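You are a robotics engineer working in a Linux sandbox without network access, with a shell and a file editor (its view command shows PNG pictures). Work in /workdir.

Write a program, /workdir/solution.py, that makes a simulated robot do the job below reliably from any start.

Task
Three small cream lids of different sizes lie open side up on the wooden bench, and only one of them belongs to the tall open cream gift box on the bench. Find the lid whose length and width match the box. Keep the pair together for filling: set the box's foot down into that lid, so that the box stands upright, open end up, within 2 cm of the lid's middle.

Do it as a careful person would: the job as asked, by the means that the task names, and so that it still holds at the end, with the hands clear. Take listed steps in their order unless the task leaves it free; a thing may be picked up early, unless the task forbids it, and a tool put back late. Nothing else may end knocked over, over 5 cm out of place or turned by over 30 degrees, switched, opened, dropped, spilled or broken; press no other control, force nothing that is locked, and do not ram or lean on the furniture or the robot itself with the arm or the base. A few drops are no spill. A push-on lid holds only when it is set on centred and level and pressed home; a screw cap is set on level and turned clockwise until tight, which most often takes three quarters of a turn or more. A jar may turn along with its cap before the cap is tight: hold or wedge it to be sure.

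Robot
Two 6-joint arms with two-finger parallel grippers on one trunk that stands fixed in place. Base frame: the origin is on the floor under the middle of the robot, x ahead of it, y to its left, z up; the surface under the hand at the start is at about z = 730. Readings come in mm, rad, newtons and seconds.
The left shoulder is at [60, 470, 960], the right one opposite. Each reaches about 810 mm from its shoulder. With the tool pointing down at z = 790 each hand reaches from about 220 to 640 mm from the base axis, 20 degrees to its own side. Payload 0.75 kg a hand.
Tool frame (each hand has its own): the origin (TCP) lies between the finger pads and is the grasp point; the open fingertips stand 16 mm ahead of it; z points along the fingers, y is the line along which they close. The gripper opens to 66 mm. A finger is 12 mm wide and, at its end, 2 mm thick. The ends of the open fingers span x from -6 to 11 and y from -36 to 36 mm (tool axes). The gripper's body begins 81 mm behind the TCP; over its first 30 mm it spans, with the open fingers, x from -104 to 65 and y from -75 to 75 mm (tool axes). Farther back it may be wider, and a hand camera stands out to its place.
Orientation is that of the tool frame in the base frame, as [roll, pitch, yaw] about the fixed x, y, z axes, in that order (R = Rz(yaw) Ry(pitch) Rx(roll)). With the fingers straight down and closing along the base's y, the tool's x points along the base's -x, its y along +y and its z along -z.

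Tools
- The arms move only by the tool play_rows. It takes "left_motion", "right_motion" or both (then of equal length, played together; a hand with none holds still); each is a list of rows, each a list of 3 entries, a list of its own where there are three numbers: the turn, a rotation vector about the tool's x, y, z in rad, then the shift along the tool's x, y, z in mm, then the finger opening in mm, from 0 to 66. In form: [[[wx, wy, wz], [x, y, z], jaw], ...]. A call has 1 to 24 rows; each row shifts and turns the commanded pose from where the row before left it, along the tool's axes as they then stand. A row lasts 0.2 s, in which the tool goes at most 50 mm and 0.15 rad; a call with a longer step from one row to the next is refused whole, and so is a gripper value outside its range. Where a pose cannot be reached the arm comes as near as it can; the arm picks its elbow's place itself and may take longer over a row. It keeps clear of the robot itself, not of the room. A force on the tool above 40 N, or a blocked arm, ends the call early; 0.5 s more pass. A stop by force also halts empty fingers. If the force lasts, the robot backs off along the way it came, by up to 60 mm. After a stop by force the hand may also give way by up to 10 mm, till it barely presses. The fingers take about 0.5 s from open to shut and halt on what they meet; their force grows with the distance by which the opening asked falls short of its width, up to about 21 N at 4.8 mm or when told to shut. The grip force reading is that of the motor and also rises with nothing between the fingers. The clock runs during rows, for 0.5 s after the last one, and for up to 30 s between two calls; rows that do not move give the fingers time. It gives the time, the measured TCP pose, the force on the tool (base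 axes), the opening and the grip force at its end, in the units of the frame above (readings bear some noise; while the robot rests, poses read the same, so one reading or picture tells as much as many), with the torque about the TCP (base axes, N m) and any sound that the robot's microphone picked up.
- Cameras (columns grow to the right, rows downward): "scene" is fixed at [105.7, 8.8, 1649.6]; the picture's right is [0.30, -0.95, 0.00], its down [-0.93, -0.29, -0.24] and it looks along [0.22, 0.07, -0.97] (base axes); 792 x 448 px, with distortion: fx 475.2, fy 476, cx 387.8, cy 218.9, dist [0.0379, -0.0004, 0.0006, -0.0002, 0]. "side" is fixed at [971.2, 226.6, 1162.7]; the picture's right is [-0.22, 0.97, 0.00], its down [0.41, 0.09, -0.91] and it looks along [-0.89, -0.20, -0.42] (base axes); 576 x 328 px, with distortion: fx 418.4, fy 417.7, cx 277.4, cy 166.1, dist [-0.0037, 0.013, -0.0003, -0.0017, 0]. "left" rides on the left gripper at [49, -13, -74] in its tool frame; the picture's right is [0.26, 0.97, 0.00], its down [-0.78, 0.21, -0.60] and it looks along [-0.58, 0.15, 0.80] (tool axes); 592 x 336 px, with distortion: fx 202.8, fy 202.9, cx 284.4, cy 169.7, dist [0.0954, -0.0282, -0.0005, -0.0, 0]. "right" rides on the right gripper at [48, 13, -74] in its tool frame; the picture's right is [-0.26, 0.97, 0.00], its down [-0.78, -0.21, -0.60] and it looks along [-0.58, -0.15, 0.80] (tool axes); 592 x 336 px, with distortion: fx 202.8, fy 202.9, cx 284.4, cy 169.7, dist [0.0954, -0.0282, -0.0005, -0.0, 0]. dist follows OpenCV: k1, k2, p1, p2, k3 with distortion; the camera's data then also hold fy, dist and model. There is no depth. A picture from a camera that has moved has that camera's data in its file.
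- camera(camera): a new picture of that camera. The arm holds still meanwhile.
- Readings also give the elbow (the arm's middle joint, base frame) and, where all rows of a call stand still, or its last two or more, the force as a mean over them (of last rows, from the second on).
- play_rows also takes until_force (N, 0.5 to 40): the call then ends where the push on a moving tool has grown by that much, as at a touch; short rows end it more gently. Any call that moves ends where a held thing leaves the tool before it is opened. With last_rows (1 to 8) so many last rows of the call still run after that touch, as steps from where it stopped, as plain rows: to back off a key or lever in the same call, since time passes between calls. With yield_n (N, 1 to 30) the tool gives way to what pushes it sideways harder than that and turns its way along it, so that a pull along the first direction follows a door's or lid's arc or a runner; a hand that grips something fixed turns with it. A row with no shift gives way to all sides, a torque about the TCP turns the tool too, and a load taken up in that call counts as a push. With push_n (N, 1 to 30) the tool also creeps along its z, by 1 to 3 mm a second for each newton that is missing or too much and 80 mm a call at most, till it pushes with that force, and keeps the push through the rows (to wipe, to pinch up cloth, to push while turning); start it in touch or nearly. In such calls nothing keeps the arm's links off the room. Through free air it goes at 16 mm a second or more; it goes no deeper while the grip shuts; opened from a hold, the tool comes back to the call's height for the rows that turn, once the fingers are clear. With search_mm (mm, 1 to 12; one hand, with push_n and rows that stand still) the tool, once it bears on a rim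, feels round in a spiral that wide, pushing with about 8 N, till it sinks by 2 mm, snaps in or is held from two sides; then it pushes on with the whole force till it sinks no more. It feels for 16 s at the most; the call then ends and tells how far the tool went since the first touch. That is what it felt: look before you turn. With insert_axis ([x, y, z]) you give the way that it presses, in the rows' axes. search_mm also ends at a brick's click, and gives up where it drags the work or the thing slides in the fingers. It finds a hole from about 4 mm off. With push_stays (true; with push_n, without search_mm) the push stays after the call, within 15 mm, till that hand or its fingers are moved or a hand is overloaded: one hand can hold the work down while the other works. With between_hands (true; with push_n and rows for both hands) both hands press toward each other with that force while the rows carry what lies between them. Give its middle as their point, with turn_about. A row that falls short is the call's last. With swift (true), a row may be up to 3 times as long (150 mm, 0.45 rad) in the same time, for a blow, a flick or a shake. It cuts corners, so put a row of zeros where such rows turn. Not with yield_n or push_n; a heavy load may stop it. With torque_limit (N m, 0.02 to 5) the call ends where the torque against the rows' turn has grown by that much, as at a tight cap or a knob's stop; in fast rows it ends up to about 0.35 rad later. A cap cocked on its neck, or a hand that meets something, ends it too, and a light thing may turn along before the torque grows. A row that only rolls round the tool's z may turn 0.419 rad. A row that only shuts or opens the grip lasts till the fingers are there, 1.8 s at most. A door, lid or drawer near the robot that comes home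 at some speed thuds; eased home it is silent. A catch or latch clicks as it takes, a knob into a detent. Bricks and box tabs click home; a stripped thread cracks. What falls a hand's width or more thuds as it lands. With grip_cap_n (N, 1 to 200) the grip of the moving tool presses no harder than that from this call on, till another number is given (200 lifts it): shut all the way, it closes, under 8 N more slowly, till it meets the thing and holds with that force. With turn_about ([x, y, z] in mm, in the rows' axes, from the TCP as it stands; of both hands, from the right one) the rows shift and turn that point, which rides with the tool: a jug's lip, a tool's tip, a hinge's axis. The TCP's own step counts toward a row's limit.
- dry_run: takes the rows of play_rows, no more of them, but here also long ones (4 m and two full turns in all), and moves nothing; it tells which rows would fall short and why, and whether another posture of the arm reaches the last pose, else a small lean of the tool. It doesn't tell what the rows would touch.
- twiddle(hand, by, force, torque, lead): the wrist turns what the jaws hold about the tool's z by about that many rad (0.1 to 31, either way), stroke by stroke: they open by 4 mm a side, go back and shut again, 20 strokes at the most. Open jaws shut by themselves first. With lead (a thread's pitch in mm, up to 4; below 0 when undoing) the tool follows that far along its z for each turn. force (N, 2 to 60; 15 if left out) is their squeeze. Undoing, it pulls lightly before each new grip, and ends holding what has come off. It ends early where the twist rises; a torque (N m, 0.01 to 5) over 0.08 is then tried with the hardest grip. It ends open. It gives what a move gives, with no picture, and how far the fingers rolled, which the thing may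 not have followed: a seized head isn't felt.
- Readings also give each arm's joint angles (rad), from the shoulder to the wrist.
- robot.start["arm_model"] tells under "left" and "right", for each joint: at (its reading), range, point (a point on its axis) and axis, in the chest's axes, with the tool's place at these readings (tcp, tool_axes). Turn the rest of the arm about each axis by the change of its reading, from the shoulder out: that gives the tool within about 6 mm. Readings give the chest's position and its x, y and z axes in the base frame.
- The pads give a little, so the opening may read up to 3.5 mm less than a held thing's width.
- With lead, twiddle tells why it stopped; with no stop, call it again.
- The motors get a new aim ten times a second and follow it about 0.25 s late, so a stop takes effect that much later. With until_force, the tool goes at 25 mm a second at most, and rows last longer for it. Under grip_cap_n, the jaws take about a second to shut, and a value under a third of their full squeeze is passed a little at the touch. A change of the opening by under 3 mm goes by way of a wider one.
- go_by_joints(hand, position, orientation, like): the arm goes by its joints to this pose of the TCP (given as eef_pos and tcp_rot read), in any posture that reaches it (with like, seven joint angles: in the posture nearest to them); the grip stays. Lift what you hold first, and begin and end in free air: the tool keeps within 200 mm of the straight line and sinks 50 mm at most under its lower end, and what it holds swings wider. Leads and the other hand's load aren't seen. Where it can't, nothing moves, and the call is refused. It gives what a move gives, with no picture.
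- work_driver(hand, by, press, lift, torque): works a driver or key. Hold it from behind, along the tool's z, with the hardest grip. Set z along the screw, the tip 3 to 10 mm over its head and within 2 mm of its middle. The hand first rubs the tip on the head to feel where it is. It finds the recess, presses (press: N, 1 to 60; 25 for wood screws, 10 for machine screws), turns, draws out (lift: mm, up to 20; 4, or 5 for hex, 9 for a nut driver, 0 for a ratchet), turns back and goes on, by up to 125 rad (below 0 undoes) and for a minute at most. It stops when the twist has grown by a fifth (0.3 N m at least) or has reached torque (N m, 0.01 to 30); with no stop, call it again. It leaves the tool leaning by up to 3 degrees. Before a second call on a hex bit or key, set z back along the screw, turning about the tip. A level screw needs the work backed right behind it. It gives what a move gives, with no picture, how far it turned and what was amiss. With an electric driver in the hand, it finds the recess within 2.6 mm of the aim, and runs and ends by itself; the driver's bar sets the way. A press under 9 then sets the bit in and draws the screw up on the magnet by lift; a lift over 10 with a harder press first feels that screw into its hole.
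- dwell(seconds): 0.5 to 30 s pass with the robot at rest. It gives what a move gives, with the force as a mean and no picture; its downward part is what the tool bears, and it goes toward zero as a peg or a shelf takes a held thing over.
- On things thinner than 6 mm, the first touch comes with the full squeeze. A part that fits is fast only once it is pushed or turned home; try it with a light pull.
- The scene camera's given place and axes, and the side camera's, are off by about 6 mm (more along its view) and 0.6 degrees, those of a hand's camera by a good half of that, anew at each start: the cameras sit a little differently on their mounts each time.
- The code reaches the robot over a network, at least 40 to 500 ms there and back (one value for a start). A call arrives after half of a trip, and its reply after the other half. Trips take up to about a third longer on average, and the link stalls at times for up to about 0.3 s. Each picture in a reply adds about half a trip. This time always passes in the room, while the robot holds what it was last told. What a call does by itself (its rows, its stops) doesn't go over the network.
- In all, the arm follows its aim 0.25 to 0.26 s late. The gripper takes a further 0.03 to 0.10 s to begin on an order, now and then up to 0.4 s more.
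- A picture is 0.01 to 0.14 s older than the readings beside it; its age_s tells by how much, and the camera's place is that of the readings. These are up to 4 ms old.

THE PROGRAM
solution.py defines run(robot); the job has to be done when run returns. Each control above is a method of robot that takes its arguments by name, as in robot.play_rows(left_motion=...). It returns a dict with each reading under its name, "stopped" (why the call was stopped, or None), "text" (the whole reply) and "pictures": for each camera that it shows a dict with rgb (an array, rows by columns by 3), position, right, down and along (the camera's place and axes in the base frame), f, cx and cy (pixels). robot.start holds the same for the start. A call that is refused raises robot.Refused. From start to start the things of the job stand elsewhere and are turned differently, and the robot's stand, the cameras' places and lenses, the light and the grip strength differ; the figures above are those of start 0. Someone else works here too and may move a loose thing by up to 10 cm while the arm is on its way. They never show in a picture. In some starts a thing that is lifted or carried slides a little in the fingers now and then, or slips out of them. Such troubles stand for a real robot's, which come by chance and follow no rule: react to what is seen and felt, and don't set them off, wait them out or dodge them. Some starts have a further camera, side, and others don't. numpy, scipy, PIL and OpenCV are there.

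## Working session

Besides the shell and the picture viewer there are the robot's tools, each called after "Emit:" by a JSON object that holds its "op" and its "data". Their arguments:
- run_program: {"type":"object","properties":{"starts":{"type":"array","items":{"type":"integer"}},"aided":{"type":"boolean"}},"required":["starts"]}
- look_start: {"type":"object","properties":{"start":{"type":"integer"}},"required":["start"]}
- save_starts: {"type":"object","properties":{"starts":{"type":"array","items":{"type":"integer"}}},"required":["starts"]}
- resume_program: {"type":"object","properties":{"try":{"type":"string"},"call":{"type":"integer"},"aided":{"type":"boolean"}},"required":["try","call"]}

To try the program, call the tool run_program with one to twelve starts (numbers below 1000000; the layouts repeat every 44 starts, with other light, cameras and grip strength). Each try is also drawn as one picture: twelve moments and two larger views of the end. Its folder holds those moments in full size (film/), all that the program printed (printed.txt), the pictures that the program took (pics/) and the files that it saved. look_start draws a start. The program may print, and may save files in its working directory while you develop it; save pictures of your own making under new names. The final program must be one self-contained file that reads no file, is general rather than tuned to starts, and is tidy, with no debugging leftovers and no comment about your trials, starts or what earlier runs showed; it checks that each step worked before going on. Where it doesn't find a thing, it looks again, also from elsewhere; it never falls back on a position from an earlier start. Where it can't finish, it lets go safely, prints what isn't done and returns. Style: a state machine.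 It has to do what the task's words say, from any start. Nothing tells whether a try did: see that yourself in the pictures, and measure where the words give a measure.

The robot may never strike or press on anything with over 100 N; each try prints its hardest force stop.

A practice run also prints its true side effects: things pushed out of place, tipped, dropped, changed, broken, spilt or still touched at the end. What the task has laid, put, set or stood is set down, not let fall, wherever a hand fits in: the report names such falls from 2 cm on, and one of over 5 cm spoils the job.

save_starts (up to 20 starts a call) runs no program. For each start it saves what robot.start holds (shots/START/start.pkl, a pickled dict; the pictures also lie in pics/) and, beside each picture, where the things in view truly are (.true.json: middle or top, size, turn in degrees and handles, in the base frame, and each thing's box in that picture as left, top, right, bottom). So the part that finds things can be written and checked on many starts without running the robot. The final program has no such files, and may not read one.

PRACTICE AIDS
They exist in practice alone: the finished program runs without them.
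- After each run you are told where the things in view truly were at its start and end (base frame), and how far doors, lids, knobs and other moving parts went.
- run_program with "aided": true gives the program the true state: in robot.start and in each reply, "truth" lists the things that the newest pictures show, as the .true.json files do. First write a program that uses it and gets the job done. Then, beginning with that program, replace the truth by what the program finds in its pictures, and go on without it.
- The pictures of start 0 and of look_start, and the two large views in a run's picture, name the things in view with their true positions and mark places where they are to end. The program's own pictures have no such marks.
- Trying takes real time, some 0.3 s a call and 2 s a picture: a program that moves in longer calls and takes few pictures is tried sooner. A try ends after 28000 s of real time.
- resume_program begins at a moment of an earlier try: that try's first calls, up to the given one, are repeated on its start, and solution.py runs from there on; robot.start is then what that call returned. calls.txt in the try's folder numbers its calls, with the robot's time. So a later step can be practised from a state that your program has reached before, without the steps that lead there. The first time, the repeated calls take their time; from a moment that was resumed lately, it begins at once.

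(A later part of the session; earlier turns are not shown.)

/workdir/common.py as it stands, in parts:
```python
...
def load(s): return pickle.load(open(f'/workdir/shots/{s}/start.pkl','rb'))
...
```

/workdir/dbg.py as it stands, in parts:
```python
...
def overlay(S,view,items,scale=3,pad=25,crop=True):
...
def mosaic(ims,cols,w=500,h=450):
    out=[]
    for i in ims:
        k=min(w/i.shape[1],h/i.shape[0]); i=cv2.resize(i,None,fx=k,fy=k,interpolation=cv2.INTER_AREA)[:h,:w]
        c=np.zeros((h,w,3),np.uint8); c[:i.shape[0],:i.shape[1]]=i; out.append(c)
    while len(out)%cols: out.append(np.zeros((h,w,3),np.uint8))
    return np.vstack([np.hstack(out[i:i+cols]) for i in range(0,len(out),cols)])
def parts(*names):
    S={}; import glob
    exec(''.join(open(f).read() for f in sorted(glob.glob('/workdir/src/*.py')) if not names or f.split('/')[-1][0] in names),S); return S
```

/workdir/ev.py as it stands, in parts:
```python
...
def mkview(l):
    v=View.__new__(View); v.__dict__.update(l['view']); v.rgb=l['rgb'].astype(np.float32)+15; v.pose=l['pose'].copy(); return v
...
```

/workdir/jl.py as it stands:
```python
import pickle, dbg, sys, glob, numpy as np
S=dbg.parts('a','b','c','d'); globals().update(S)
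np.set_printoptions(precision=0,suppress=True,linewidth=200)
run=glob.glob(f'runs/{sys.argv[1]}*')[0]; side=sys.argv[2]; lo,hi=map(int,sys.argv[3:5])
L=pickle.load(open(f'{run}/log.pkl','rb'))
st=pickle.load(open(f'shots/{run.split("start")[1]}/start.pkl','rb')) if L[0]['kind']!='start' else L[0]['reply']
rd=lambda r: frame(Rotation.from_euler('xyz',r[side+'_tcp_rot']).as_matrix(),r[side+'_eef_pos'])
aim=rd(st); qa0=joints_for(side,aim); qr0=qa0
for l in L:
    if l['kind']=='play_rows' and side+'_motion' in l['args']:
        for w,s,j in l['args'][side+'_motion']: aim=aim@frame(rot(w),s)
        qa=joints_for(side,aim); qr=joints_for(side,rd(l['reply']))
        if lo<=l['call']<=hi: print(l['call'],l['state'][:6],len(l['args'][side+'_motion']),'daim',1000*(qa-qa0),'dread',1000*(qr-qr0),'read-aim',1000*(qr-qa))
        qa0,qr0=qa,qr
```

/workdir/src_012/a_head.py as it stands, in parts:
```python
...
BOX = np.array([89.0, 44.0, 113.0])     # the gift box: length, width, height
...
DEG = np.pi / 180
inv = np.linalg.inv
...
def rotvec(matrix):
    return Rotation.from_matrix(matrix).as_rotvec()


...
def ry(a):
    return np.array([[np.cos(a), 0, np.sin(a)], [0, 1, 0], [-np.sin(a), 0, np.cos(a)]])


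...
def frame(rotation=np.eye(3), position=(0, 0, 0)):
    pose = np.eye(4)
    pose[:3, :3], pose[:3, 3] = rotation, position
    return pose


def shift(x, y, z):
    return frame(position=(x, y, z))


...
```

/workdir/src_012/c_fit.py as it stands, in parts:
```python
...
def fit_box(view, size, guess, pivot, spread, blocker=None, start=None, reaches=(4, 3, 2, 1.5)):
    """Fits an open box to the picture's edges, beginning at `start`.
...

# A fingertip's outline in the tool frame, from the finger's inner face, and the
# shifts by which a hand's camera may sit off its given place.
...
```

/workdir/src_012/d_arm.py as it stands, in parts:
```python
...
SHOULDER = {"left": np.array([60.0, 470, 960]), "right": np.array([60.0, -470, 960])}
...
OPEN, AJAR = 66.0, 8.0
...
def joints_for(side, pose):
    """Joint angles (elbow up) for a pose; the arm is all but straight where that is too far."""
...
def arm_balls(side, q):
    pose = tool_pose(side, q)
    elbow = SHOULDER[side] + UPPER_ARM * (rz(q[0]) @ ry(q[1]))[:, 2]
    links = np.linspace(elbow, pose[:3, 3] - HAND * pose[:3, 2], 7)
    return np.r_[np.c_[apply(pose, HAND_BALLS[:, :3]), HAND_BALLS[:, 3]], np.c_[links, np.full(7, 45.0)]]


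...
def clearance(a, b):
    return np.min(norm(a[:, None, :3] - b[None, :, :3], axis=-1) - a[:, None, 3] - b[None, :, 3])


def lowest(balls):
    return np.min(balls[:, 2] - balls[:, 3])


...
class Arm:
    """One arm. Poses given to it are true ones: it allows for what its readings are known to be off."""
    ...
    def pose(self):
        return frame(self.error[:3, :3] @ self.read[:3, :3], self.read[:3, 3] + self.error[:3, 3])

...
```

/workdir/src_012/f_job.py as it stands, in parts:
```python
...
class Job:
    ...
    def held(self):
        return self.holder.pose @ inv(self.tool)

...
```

```bash
cd /workdir && cat > stops.py <<'E'
import pickle,sys,glob,numpy as np,dbg
S=dbg.parts(); globals().update(S)
np.set_printoptions(precision=2,suppress=True,linewidth=200)
for run in sys.argv[1:]:
    L=[l for l in pickle.load(open(f'runs/{run}/log.pkl','rb')) if 'reply' in l and 'left_eef_pos' in l['reply']]
    for a,b in zip(L,L[1:]):
        if b['reply'].get('stopped'):
            side='left' if 'left_motion' in b['args'] else 'right'; o='left' if side=='right' else 'right'
            rd=lambda r,s: frame(Rotation.from_euler('xyz',r[s+'_tcp_rot']).as_matrix(),r[s+'_eef_pos'])
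            q0,q1,qo=joints_for(side,rd(a['reply'],side)),joints_for(side,rd(b['reply'],side)),joints_for(o,rd(b['reply'],o))
            print(run,b['call'],side,'rows',len(b['args'][side+'_motion']),'from',q0,'at',q1,'F',b['reply'][side+'_contact_force'],'otherF',b['reply'][o+'_contact_force'],'clear',round(clearance(arm_balls(side,q1),arm_balls(o,qo))),'low',round(lowest(arm_balls(side,q1))))
            print('    true joints',b['reply'][side+'_joint angles'])
E
python3 stops.py 013_start8 013_start12; python3 - <<'E'
import pickle
L=pickle.load(open('/workdir/runs/013_start8/log.pkl','rb'))
for l in L:
    if l.get('call')==26 and 'reply' in l: print(l['reply']['text'][:1200])
E
```

```text
013_start8 26 left rows 24 from [-0.5   1.34  0.34 -0.76  1.    2.69] at [-0.52  1.32  0.39 -0.77  0.97  2.56] F [7.5, -4.5, 0.2] otherF [-0.6, -0.2, -2.0] clear 80 low 821
    true joints [0.517, 1.124, 0.0, 0.578, 0.768, 0.972, -2.555]
013_start8 36 left rows 24 from [-0.5   1.37  0.33 -0.76  1.02  2.68] at [-0.51  1.36  0.37 -0.76  1.    2.56] F [-26.8, 13.3, 1.2] otherF [-4.6, -2.5, -1.0] clear 87 low 797
    true joints [0.511, 1.166, 0.0, 0.56, 0.757, 1.0, -2.562]
013_start8 42 left rows 24 from [-0.51  1.37  0.37 -0.76  1.    2.57] at [-0.51  1.37  0.41 -0.78  0.98  2.28] F [-8.0, 4.3, 1.0] otherF [-5.6, -4.8, -1.8] clear 98 low 782
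    true joints [0.511, 1.175, 0.0, 0.606, 0.78, 0.976, -2.283]
013_start8 48 left rows 24 from [-0.51  1.37  0.42 -0.78  0.98  2.29] at [-0.51  1.36  0.48 -0.81  0.94  2.18] F [-17.2, 8.3, 2.6] otherF [-6.7, -5.7, -0.9] clear 97 low 768
    true joints [0.513, 1.169, 0.0, 0.668, 0.805, 0.942, -2.175]
013_start12 47 right rows 24 from [0.44 1.25 0.4  0.83 1.54 2.52] at [0.43 1.22 0.43 0.81 1.54 2.46] F [2.1, 0.0, 4.0] otherF [0.1, -0.2, -0.7] clear 57 low 869
    true joints [0.431, 1.018, 0.0, 0.63, 0.813, 1.538, 2.457]
013_start12 51 right rows 24 from [0.43 1.22 0.44 0.81 1.54 2.46] at [0.42 1.18 0.5  0.78 1.53 2.39] F [-32.0, -13.7, -2.1] otherF [-1.3, 1.8, -0.2] clear 76 low 864
    true joints [0.421, 0.99, 0.0, 0.691, 0.784, 1.529, 2.386]
clock: 53.7
left_eef_pos: [602.5, 29.2, 864.3]
left_tcp_rot: [2.304, 0.138, 0.302]
left_contact_force: [7.5, -4.5, 0.2]
left_moment: [0.12, 0.02, -0.13]
left_grip_width: 7.3
left_grip_force: 0.0
left_joint angles: [0.517, 1.124, 0.0, 0.578, 0.768, 0.972, -2.555]
left_elbow: [318.2, 323.9, 1036.1]
right_eef_pos: [604.2, -135.6, 892.3]
right_tcp_rot: [-2.922, 0.763, -2.561]
right_contact_force: [-0.6, -0.2, -2.0]
right_moment: [0.1, -0.16, 0.13]
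right_grip_width: 0.8
right_grip_force: 32.9
right_joint angles: [0.63, 0.665, 0.0, 1.337, -0.602, 0.457, 0.588]
right_elbow: [248.1, -333.0, 1159.0]
left joints allow a turn about the tool's z of: [0.524, -5.585]
chest position: [0.0, 0.0, 959.7]
chest axes: [[1.0, 0.0, 0.0], [0.0, 1.0, 0.0], [0.0, 0.0, 1.0]]
stops so far: 1, the hardest at 40 N
stopped in row 4 (left hand): the force on the tool passed its limit at 40 N (the readings are from after the stop); the commanded pose is now the measured one
```

View /workdir/runs/013_start8/film.png

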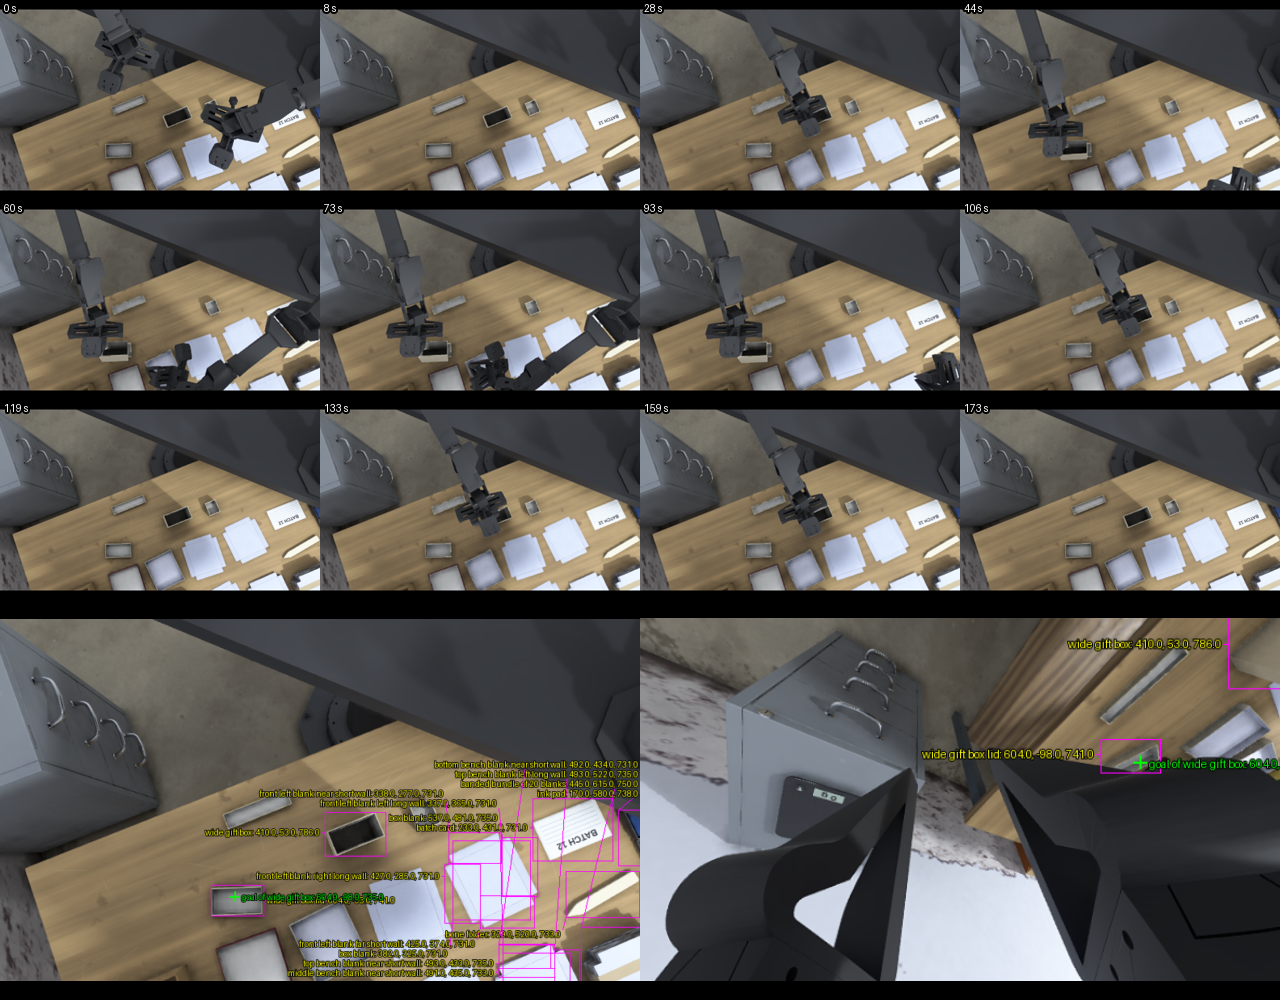

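```bash
cd /workdir && python3 jl.py 013_start12 left 36 66 | cut -c1-160; python3 - <<'E'
import cv2,dbg
ims=[cv2.imread(f'/workdir/runs/013_start{s}/fit{i:02d}.jpg') for s,i in ((3,12),(3,13),(4,5),(4,6),(13,12),(13,13),(14,3),(14,4))]
cv2.imwrite('/workdir/v/a.png',dbg.mosaic(ims,4,380,380))
E
```

```text
37 enter 3 daim [ -0.  20.   8.  23.  -7. -26.] dread [ -1.  18.   9.  14. -10. -13.] read-aim [ -2.  -8. -12. -11.  10.  13.]
38 enter 1 daim [ 1.  0.  0.  4.  0. -6.] dread [  1.   1.   5.  17.  -4. -22.] read-aim [-2. -7. -7.  2.  7. -3.]
40 enter 6 daim [  1.  29.  13.  22. -34. -31.] dread [  0.  27.  13.  28. -33. -37.] read-aim [-3. -9. -7.  7.  7. -9.]
41 seat 24 daim [  -3.   89. -192. -149.  228.  166.] dread [  -4.   89. -173. -154.  219.  171.] read-aim [-4. -9. 12.  2. -1. -4.]
42 seat 17 daim [   9.  149. -251.  -78.  208.  119.] dread [   9.  140. -252.  -74.  211.  115.] read-aim [ -4. -19.  10.   6.   1.  -8.]
44 releas 4 daim [0. 0. 0. 0. 0. 0.] dread [ 0. 10. -0.  0. -1. -2.] read-aim [ -4.  -9.  10.   6.   1. -10.]
45 releas 7 daim [ -21. -122.  -36.  -11.  116.   23.] dread [-20. -80. -33. -11. 112.  25.] read-aim [-2. 33. 12.  6. -4. -9.]
49 withdr 4 daim [ 0. -0.  0.  0. -0. -0.] dread [ 0. -2. -0. -2. -0. -1.] read-aim [-2. 31. 12.  4. -4. -9.]
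50 withdr 7 daim [-20. -53. -85.  -9. 134.  30.] dread [-19. -23. -80.  -3. 134.  29.] read-aim [ -1.  62.  17.  10.  -4. -11.]
53 withdr 4 daim [-0. -0.  0.  0. -0. -0.] dread [ 0. -2. -3. -4.  2.  1.] read-aim [ -1.  60.  14.   6.  -2. -10.]
54 withdr 7 daim [ -19.    4. -136.   -0.  158.   37.] dread [ -18.   -0. -120.    0.  148.   32.] read-aim [ -0.  55.  29.   6. -11. -14.]
57 survey 5 daim [  -1. -177.   23.    4.  -10.  -12.] dread [  -4. -157.   16.    7.   -6.   -5.] read-aim [-3. 76. 22.  9. -7. -7.]
58 survey 24 daim [ 1046. -1082.  1321.  -375.   -68.  1287.] dread [  985. -1133.  1304.  -336.   -56.  1223.] read-aim [-65.  26.   5.  48.   5. -71.]
60 approa 23 daim [-1027.  1124. -1142.   349.  -172. -1360.] dread [ -964.  1148. -1131.   306.  -168. -1294.] read-aim [-1. 50. 15.  5.  9. -5.]
61 approa 5 daim [  0. 200.  -0.  -4.   0.   4.] dread [  0. 194.   5.  -0. -12.  -4.] read-aim [ -1.  44.  20.   9.  -3. -12.]
63 approa 3 daim [ 12. -27.  80.  62. -91. -25.] dread [ 11.   1.  52.  54. -73. -19.] read-aim [-3. 73. -8.  1. 15. -7.]
64 approa 1 daim [  1. -19.  -1.  -2.  -4.   8.] dread [ -0.   2.   9.   4. -13.  -2.] read-aim [ -4.  93.   2.   7.   6. -17.]
65 approa 1 daim [  1. -11. -22.  -8.  12.   5.] dread [  3. -10.  -9.  -7.   6.  10.] read-aim [ -2.  95.  14.   8.  -1. -13.]
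66 approa 1 daim [-0.  0. -1. -0.  0.  0.] dread [-0. -2.  0.  1. -1. -2.] read-aim [ -2.  93.  15.  10.  -2. -15.]
```

View /workdir/v/a.png

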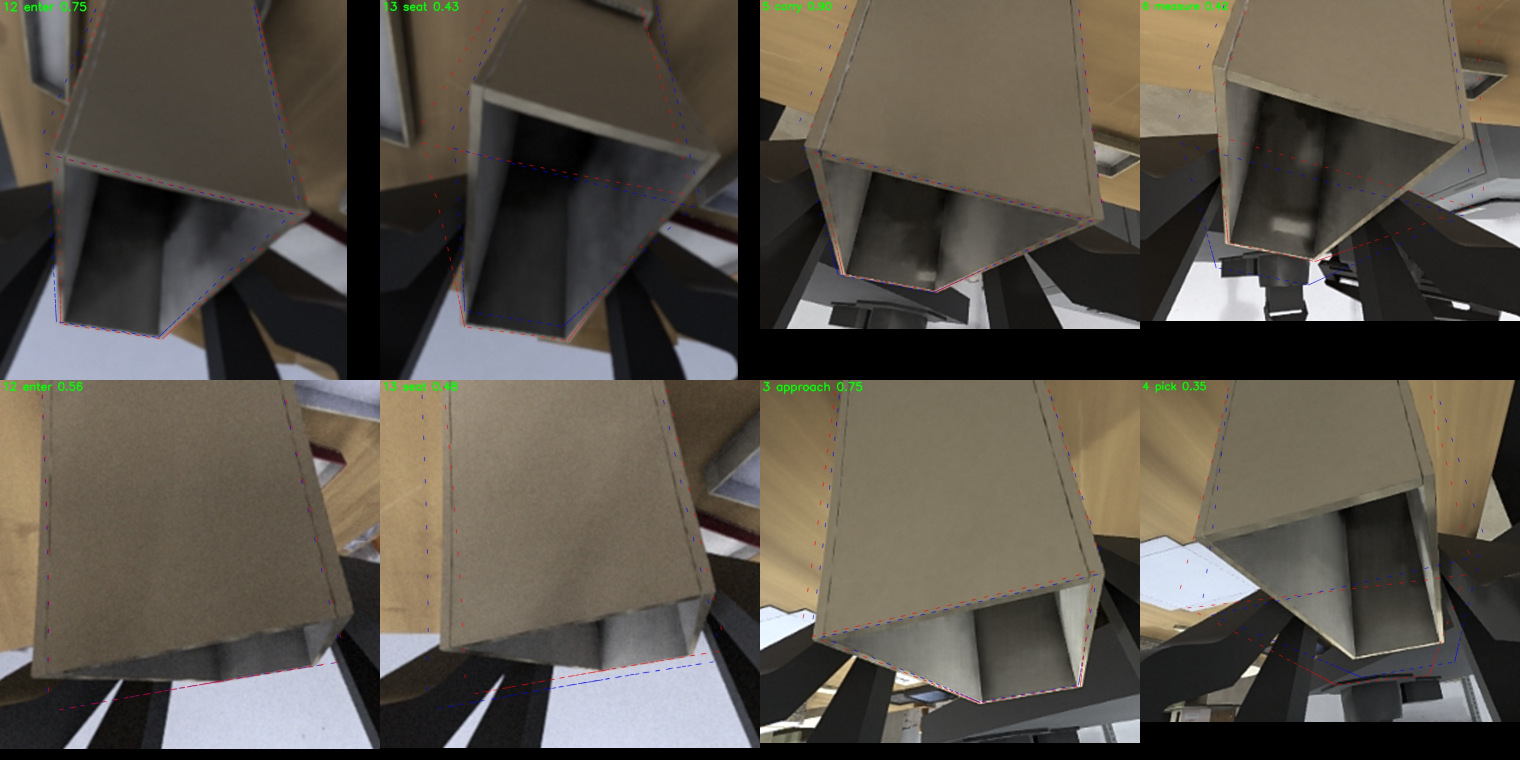

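```bash
cd /workdir
sed -n '/STATE tilt/,/STATE lift_out/p' runs/013_start3/out.txt | head -32 | cut -c1-130; grep -h "ERR" runs/013_*/out.txt | cut -c1-120; python3 -c "
import cv2
im=cv2.imread('/workdir/runs/013_start3/film.png'); cv2.imwrite('/workdir/v/a.png',im[615:,:])"
```

```text
STATE tilt call 18 
STATE measure call 20 
   truth@24 box [440  -9 838] -35 t17 f43; box lid [441 -17 741] 144 t0 f0;
   fit#6 box sup 0.76 n 72 d [-0.  0.  0.] [-0.7  0.4 -0.3]
   in hand True [1.8 0.7 0.7] [ 0.  -0.5 -0. ] width 42.9
   fit#7 lid sup 0.86 n 38 d [ 9.2  8.6 11.8] [ 3.5 -0.9  0.2]
   fit#8 box sup 0.79 n 21 d [-4.9  1.6 -5.3] [-0.   1.3  2.1]
   sight [-46.3  83.  -31. ] eye dist 230
   truth@28 box [440  -9 836] -35 t16 f41; box lid [441 -17 741] 144 t0 f0;
   fit#9 box sup 0.77 n 74 d [-0.1 -0.1  0.1] [-0.8  0.4 -0.3]
   in hand True [1.8 0.7 0.7] [ 0.  -0.5 -0. ] width 42.9
   truth@29 box [440  -8 836] -35 t16 f41; box lid [441 -17 741] 144 t0 f0;
   fit#10 lid sup 0.88 n 38 d [-1.6 -7.  -8.5] [-2.   0.1 -0.4]
   fit#11 box sup 0.81 n 26 d [ 2.   2.5 -0.3] [4.1 1.7 4.4]
   sight [ 29.3  80.1 -52.2] eye dist 270
   triangulate miss 1.4 angle 46
   measure enter call 29 inset [-0.9 13.3] depth -21.3 rpy [-14.5  -4.4   4.4] ERR [-0.9 -0.8  0.8]
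STATE enter call 29 
   lead_to True call 30 inset [ 8.2 10. ] depth -10.5 rpy [-14.9  -7.7  -0.1] 
   truth@31 box [443 -12 827] -39 t18 f30; box lid [441 -17 741] 144 t0 f0;
   fit#12 box sup 0.75 n 71 d [1.3 0.4 0. ] [-0.5 -0.1  0.2]
   in hand True [1.8 0.7 0.7] [ 0.  -0.5 -0. ] width 42.9
   lead_to True call 32 inset [8.6 9.7] depth 7.5 rpy [-14.9  -7.7  -0.1] 
STATE seat call 32 
   truth@35 box [449 -11 797] -39 t13 f2; box lid [456 -17 741] 142 t0 f0;
   fit#13 box sup 0.43 n 34 d [ 3.4 -3.5  3.9] [-2.  -2.8  3.9]
   in hand False [1.8 0.7 0.7] [ 0.  -0.5 -0. ] width 42.9
   seat lift_out call 35 inset [-2.  -5.3] depth 16.1 rpy [-0.7 -1.1 -0.6] 
STATE lift_out call 35 the box did not go down into the lid
STATE tilt call 63 
STATE measure call 65 
   truth@69 box [455 -10 839] -38 t16 f44; box lid [457 -17 741] 142 t0 f0;
   measure enter call 34 inset [4.3 8.2] depth -22.4 rpy [-14.6 -10.2  -1.1] ERR [ 0.2 -0.4 -0.4]
   measure enter call 36 inset [4.1 9.7] depth -14.8 rpy [-15.   -7.4  -0.7] ERR [ 1.4 -0.3  1.3]
   measure enter call 115 inset [11.2 17.7] depth -34.5 rpy [-14.6  -7.1   0.2] ERR [-3.2 -0.9  0.7]
   measure lost call 127 inset [ 7.2 -2.3] depth 2.1 rpy [-8.3 -5.7 -0.6] ERR [-1.9 11.9 -0.9]
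   measure enter call 33 inset [ 13.8 -11.6] depth -11.8 rpy [ 11.3 -10.5  -1.5] ERR [-0.7 -3.  -1.4]
   measure lost call 46 inset [5.3 9.7] depth -25.9 rpy [14.8 -7.2  0. ] ERR [-6.9 -8.2  1.3]
   measure enter call 92 inset [19.9  9.6] depth -20.7 rpy [13.2  9.2  2.3] ERR [-1.1 -0.3 -1. ]
   measure put_back call 152 inset [-2.   5.6] depth -20.3 rpy [13.  -5.6  0.7] ERR [ 6.8 -1.5 12.3]
   measure enter call 33 inset [ 8.3 -0.1] depth -21.1 rpy [12.4 -8.  -0.7] ERR [-0.4 -2.1 -0.4]
   measure enter call 29 inset [-0.9 13.3] depth -21.3 rpy [-14.5  -4.4   4.4] ERR [-0.9 -0.8  0.8]
   measure enter call 79 inset [1.  8.7] depth -18.2 rpy [-14.8  -6.1  -0.3] ERR [ 1.1  1.8 -0.2]
   measure lost call 26 inset [7.9 8.4] depth -23.9 rpy [14.8 -8.1  0.7] ERR [ 3.3 -1.3 18.8]
   measure enter call 78 inset [ 3.6 -4. ] depth -13.4 rpy [12.8 -7.5 -0.5] ERR [-0.1 -0.2 -0.4]
   measure put_back call 53 inset [ 9.6 13.3] depth -46.0 rpy [-16.1   8.   -0.1] ERR [-4.  -6.6 -3. ]
```

View /workdir/v/a.png

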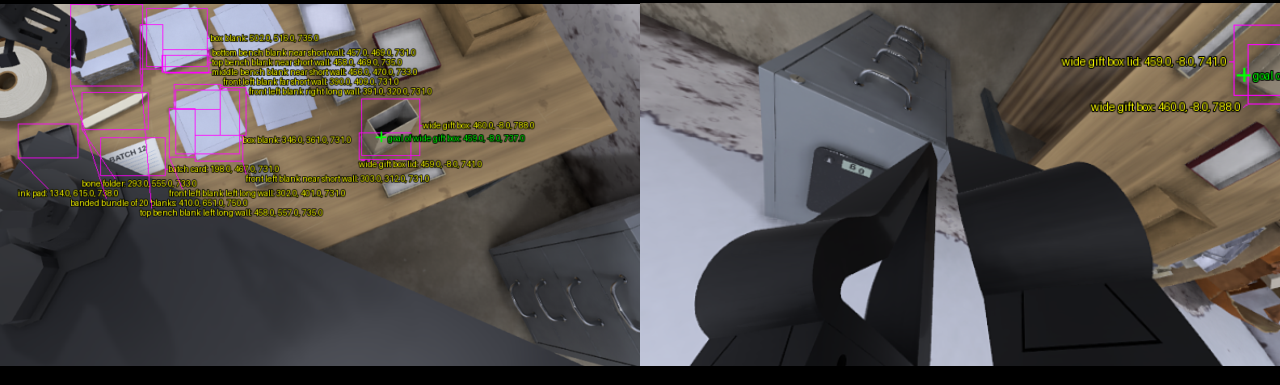

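```bash
cd /workdir && python3 ev.py 012 013 | cut -c1-105 | awk '{print}' | sed 's/foot.*//' | head -70; python3 - <<'E'
import pickle,cv2,numpy as np
L=[l for l in pickle.load(open('/workdir/runs/013_start3/log.pkl','rb')) if l['kind']=='fit']
ims=[cv2.resize(L[i]['rgb'][:,:,::-1],None,fx=1.25,fy=1.25) for i in (8,11)]
f=[cv2.resize(cv2.imread(f'/workdir/runs/013_start3/fit{i:02d}.jpg'),(370,370)) for i in (7,8,10,11)]
cv2.imwrite('/workdir/v/a.png',np.vstack([np.hstack(ims),np.hstack(f)]))
E
```

```text
runs/012_start10
  #7 measur sup 0.94/39 0.67/32 err [ 0.9  0.7 -0.7] along 1.3 tilt 17.9/17 dyaw 0.3 
  #10 measur sup 0.96/32 0.79/15 err [ 3.2 -5.8  2.8] along -7.1 tilt 17.1/17 dyaw 0.0 
runs/012_start5
  #7 measur sup 0.82/33 0.90/69 err [-0.4 -1.4 -0.5] along 1.4 tilt 17.9/17 dyaw 0.4 
  #10 measur sup 0.74/15 0.73/35 err [ 0.8 -0.5  0. ] along 0.7 tilt 17.7/17 dyaw 0.5 
runs/012_start7
  #7 measur sup 0.93/50 0.95/40 err [ 0.7 -1.5 -0.8] along 1.8 tilt 13.5/13 dyaw -0.6 
  #10 measur sup 0.96/26 0.83/32 err [ 2.7  1.5 -0.5] along -1.4 tilt 18.9/13 dyaw -1.6 
runs/012_start9
  #7 measur sup 0.80/31 0.94/39 err [ 0.  -0.4 -0. ] along 0.4 tilt 15.8/16 dyaw 0.1 
  #10 measur sup 0.98/23 0.86/29 err [ 2.8 -0.6 -2.6] along 3.8 tilt 15.6/16 dyaw -1.3 
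runs/013_start11
  #7 measur sup 0.91/39 0.90/26 err [ 0.8 -0.4  0.9] along 0.4 tilt 17.3/18 dyaw 0.0 
  #10 measur sup 0.93/29 0.93/53 err [-0.4 -0.2 -1. ] along 0.7 tilt 18.4/18 dyaw -0.3 
runs/013_start12
  #7 measur sup 0.88/36 0.41/12 err [ 31.4 -10.8   8. ] along -6.0 tilt 18.8/16 dyaw 0.7 
  #10 measur sup 0.93/40 0.87/30 err [ 1.8 -1.4  1.7] along -2.6 tilt 15.5/16 dyaw 0.8 
  #13 measur sup 0.85/27 0.59/49 err [-1.3  2.7 -2. ] along 3.4 tilt 18.2/16 dyaw 1.0 
  #25 measur sup 0.89/35 0.40/13 err [ 18.9 -10.  -36.3] along 2.3 tilt 18.9/16 dyaw -0.7 
  #28 measur sup 0.84/39 0.82/43 err [-1.1  1.9 -0.1] along 1.9 tilt 15.8/16 dyaw 0.9 
  #31 measur sup 0.84/23 0.54/10 err [10.3  1.5  2.9] along 0.8 tilt 16.1/16 dyaw 0.9 
  #34 measur sup 0.89/19 0.72/29 err [ 1.1  0.5 -0.6] along 1.3 tilt 16.1/15 dyaw 0.9 
runs/013_start13
  #7 measur sup 0.93/29 0.81/46 err [ 0.4 -4.1 -2. ] along 4.4 tilt 15.7/14 dyaw -0.1 
  #10 measur sup 0.97/25 0.90/42 err [-0.8 -3.5 -1.7] along 3.9 tilt 15.4/14 dyaw -0.9 
  #24 measur sup 0.95/31 0.98/27 err [ 0.3 -3.3 -0.5] along 3.2 tilt 16.5/16 dyaw 0.5 
  #27 measur sup 0.93/25 0.85/37 err [-4.5 -7.3 -5.6] along 10.0 tilt 15.7/16 dyaw 0.2 
runs/013_start14
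  #27 measur sup 0.75/12 0.39/8 err [42.1 -8.5 19.8] along 7.2 tilt 17.8/20 dyaw 6.3 
runs/013_start2
  #7 measur sup 0.92/33 0.83/32 err [-0.8 -2.7  0.2] along 2.4 tilt 14.3/14 dyaw -0.2 
  #10 measur sup 0.90/28 0.71/29 err [ 0.7 -5.  -2.3] along 5.4 tilt 15.3/14 dyaw 0.8 
runs/013_start3
  #7 measur sup 0.86/38 0.79/21 err [-1.6  2.3 -1.1] along 2.9 tilt 17.0/17 dyaw 1.3 
  #10 measur sup 0.88/38 0.81/26 err [0.7 0.4 0. ] along 0.5 tilt 13.4/16 dyaw 5.5 
  #23 measur sup 0.90/41 0.47/15 err [ -1.2 -12.2 -10. ] along -6.6 tilt 15.0/16 dyaw 1.0 
  #26 measur sup 0.89/41 0.69/38 err [ 0.3 -1.2  1.6] along -1.7 tilt 16.7/16 dyaw -0.4 
  #29 measur sup 0.77/22 0.88/26 err [ 1.8  1.8 -0.9] along 2.4 tilt 15.4/16 dyaw -0.2 
runs/013_start4
  #15 measur sup 0.89/47 0.75/26 err [-1.2  1.7 -0.1] along 1.5 tilt 15.5/14 dyaw 0.9 
  #18 measur sup 0.83/28 0.90/50 err [ 1.6  0.  -1.3] along 2.0 tilt 14.5/14 dyaw -0.2 
runs/013_start8
  #7 measur sup 0.94/22 0.81/35 err [ 0.2 -3.6 -1.6] along 3.8 tilt 16.7/17 dyaw 0.6 
  #11 measur sup 0.97/29 0.87/42 err [ 0.1 -3.2 -2. ] along 3.7 tilt 16.8/17 dyaw 0.2 
```

View /workdir/v/a.png

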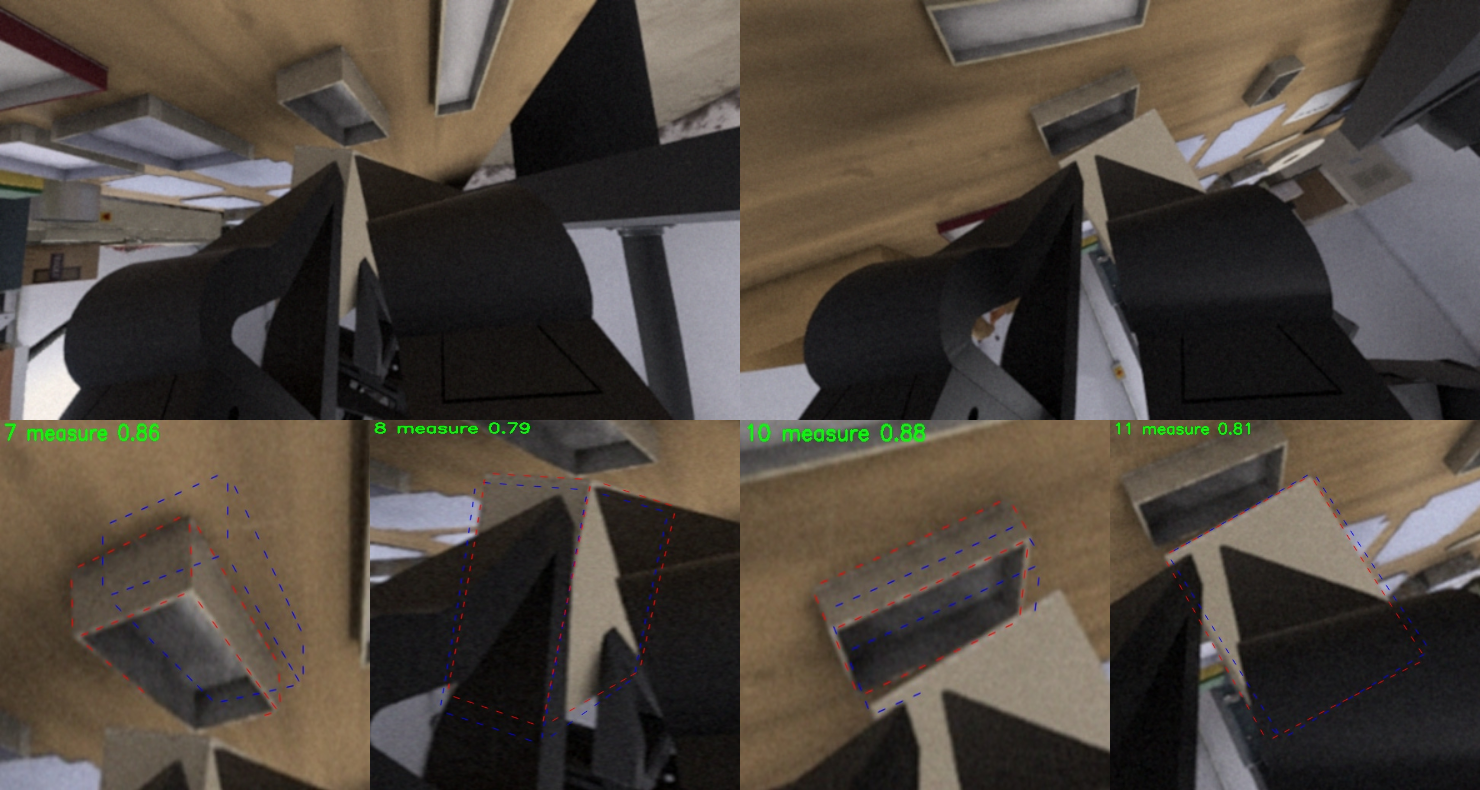

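```bash
cd /workdir
python3 - <<'E'
p='src/c_fit.py'; s=open(p).read()
s=s.replace('''# A fingertip's outline''','''def search_held(view, guess, spread):
    """As fit_box, in the tool's frame, for a box that may have slid and turned between the pads."""
    def fit(start, reaches):
        return fit_box(view, BOX, guess, np.zeros(3), spread, None, start, reaches)

    def merit(result):
        return result.support * np.sqrt(result.pieces)

    stayed = fit(guess, (6, 4, 3, 2, 1.5))
    if stayed.support > 0.7:
        return stayed
    starts = [frame(ry(turn * DEG)) @ guess @ shift(0, 0, -drop)
              for turn, drop in product(range(-20, 21, 5), range(-3, 25, 3))]
    rough = sorted((fit(start, (20, 12, 7, 4)) for start in starts), key=merit, reverse=True)
    return max([stayed] + [fit(result.pose, (4, 3, 2, 1.5)) for result in rough[:8]], key=merit)


# A fingertip's outline''')
open(p,'w').write(s)
E
cat > t_held.py <<'E'
# re-run the in-hand search on logged pictures; optionally with perturbed guesses
import pickle,sys,glob,time,numpy as np,cv2,dbg
from multiprocessing import Pool
from ev import mkview
S=dbg.parts(); globals().update(S)
np.set_printoptions(precision=1,suppress=True,linewidth=200)
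SP=np.array([2.5*DEG,12*DEG,2.5*DEG,10,2,10])
def cases(run):
    L=pickle.load(open(run+'/log.pkl','rb')); F=[l for l in L if l['kind']=='fit']
    last=None
    for l in L:
        if l['kind']=='camera': last=l
        if l['kind']=='fit' and l['state'] not in('approach','release') and l['args'][0][2]>50 and l['args'][4] is None:
            i=[k for k,f in enumerate(F) if f is l][0]
            yield run,i,l,last['args']['camera']
MOUNT={s:Arm(type('R',(),{'start':pickle.load(open('shots/0/start.pkl','rb'))}),s).mount for s in SHOULDER}
def prep(l,side):
    v=mkview(l)
    if l['fn']=='search_held': return v,l['args'][1]
    tool=frame((v.pose@inv(MOUNT[side]))[:3,:3],l['args'][2]); v.pose=inv(tool)@v.pose
    return v,inv(tool)@l['args'][1]
def one(c):
    run,i,l,side=c; v,g=prep(l,side); t=time.time(); f=search_held(v,g,SP); t=time.time()-t
    D=inv(f.pose)[:3,3]-inv(g)[:3,3]
    im=dbg.overlay(S,v,[(BOX,g,None,(255,0,0)),(BOX,f.pose,None,(0,0,255))],pad=30).copy(); cv2.putText(im,f'{run[5:]} {i} {f.support:.2f}',(5,22),0,0.8,(0,255,0),2)
    return f'{run[5:]} #{i} {l["state"][:6]:6} old {l["fit"][1]:.2f} new {f.support:.2f}/{f.pieces:.0f} slide {D} turn {rotvec((f.pose@inv(g))[:3,:3])/DEG} {t:.1f}s',im,l['fit'][1],f.support
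if __name__=='__main__':
    C=[c for r in sorted(sum([glob.glob(f'runs/{a}*') for a in sys.argv[1:]],[])) for c in cases(r)]
    with Pool(4) as P: R=P.map(one,C)
    bad=[r for r in R if min(r[2],r[3])<0.62]
    print(len(R),'cases',len(bad),'weak'); [print(r[0]) for r in bad]
    pickle.dump([r[1] for r in bad],open('v/held.pkl','wb'))
E
nproc; OMP_NUM_THREADS=1 python3 t_held.py 012 013 | cut -c1-130
```

```text
2
120 cases 27 weak
013_start12 #37 measur old 0.47 new 0.64/71 slide [ 1.2  0.2 -0.4] turn [-1.  -5.6  0.5] 9.2s
013_start12 #38 put_ba old 0.46 new 0.73/83 slide [ 1.1  0.1 -0.3] turn [-1.1 -5.6  0.4] 10.3s
013_start13 #5 carry  old 0.52 new 0.68/49 slide [-1.1  2.1  3.9] turn [ 2.2 -2.9  2.3] 8.2s
013_start13 #6 measur old 0.56 new 0.72/54 slide [0.4 1.4 2.6] turn [ 1.7 -3.6  1. ] 9.0s
013_start13 #9 measur old 0.55 new 0.69/52 slide [1.3 1.1 2.6] turn [ 1.3 -3.5  0.7] 8.6s
013_start13 #12 enter  old 0.56 new 0.77/59 slide [1.  1.8 2.7] turn [ 1.9 -3.4  1.5] 8.3s
013_start13 #13 seat   old 0.48 new 0.76/54 slide [-1.9  0.1  7.1] turn [ 2.  -3.7  1.4] 8.1s
013_start13 #14 lift_o old 0.53 new 0.74/53 slide [-1.9  0.1  7.1] turn [ 2.  -3.8  1.3] 6.8s
013_start13 #15 measur old 0.48 new 0.70/52 slide [2.3 0.6 4.7] turn [ 1.7 -4.8  2.7] 8.2s
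013_start13 #16 put_ba old 0.55 new 0.73/53 slide [2.9 0.5 8.4] turn [ 1.6 -4.   2.6] 7.2s
013_start14 #4 pick   old 0.35 new 0.81/71 slide [-0.5  3.6 12.6] turn [-0.3 -4.3 -0.3] 8.6s
013_start14 #5 put_ba old 0.45 new 0.81/72 slide [-0.5  3.6 12.6] turn [-0.3 -4.3 -0.3] 8.9s
013_start14 #11 carry  old 0.38 new 0.72/62 slide [ 1.4  0.  12.1] turn [ 0.8 -2.6 -0.5] 8.7s
013_start14 #12 put_ba old 0.38 new 0.86/70 slide [ 3.4  0.1 26.8] turn [-0.4 -4.1 -0.9] 8.5s
013_start14 #18 carry  old 0.46 new 0.74/66 slide [ 2.2 -0.2  9.7] turn [-0.3 -3.8 -0.7] 9.4s
013_start14 #19 put_ba old 0.37 new 0.80/69 slide [ 0.3  0.1 17.6] turn [-0.5 -3.1 -0.8] 9.3s
013_start14 #25 carry  old 0.55 new 0.76/66 slide [-1.3 -0.3  2.9] turn [-0.4 -1.9  0. ] 10.0s
013_start14 #26 measur old 0.55 new 0.74/67 slide [1.2 0.1 8.8] turn [-0.1 -4.8  0. ] 9.1s
013_start14 #29 measur old 0.51 new 0.76/67 slide [2.2 0.  4.1] turn [-0.2 -6.3  0.1] 8.4s
013_start14 #31 put_ba old 0.43 new 0.83/75 slide [-0.2  1.1  4.4] turn [ 0.9 -5.4  1.3] 8.6s
013_start14 #37 carry  old 0.48 new 0.77/67 slide [0.9 0.2 4. ] turn [ 0.4 -2.1 -0.6] 9.4s
013_start14 #38 put_ba old 0.45 new 0.79/70 slide [ 1.9 -0.1  8.5] turn [-0.1 -3.4 -0.9] 10.3s
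013_start3 #13 seat   old 0.43 new 0.75/79 slide [ 2.4 -1.4 -0.5] turn [-0.2 -9.7  0.4] 9.2s
013_start3 #14 lift_o old 0.36 new 0.74/79 slide [ 2.5 -1.4 -0.5] turn [-0.2 -9.9  0.5] 8.4s
013_start3 #15 put_ba old 0.41 new 0.80/85 slide [ 2.6 -1.4 -0.4] turn [-0.1 -9.8  0.5] 10.3s
013_start4 #6 measur old 0.42 new 0.91/77 slide [ 0.2 -1.5 12.8] turn [ 1.1 -1.4 -0.7] 9.9s
013_start4 #7 put_ba old 0.43 new 0.79/67 slide [ 0.5 -1.5 15.6] turn [ 1.5 -1.6 -0.6] 7.3s
```

```bash
cd /workdir && python3 -c "
import pickle,cv2,dbg
I=pickle.load(open('v/held.pkl','rb')); cv2.imwrite('v/a.png',dbg.mosaic([I[i] for i in (2,6,10,13,16,22,25,0)],4,350,350))"
```

```text
(no output)
```

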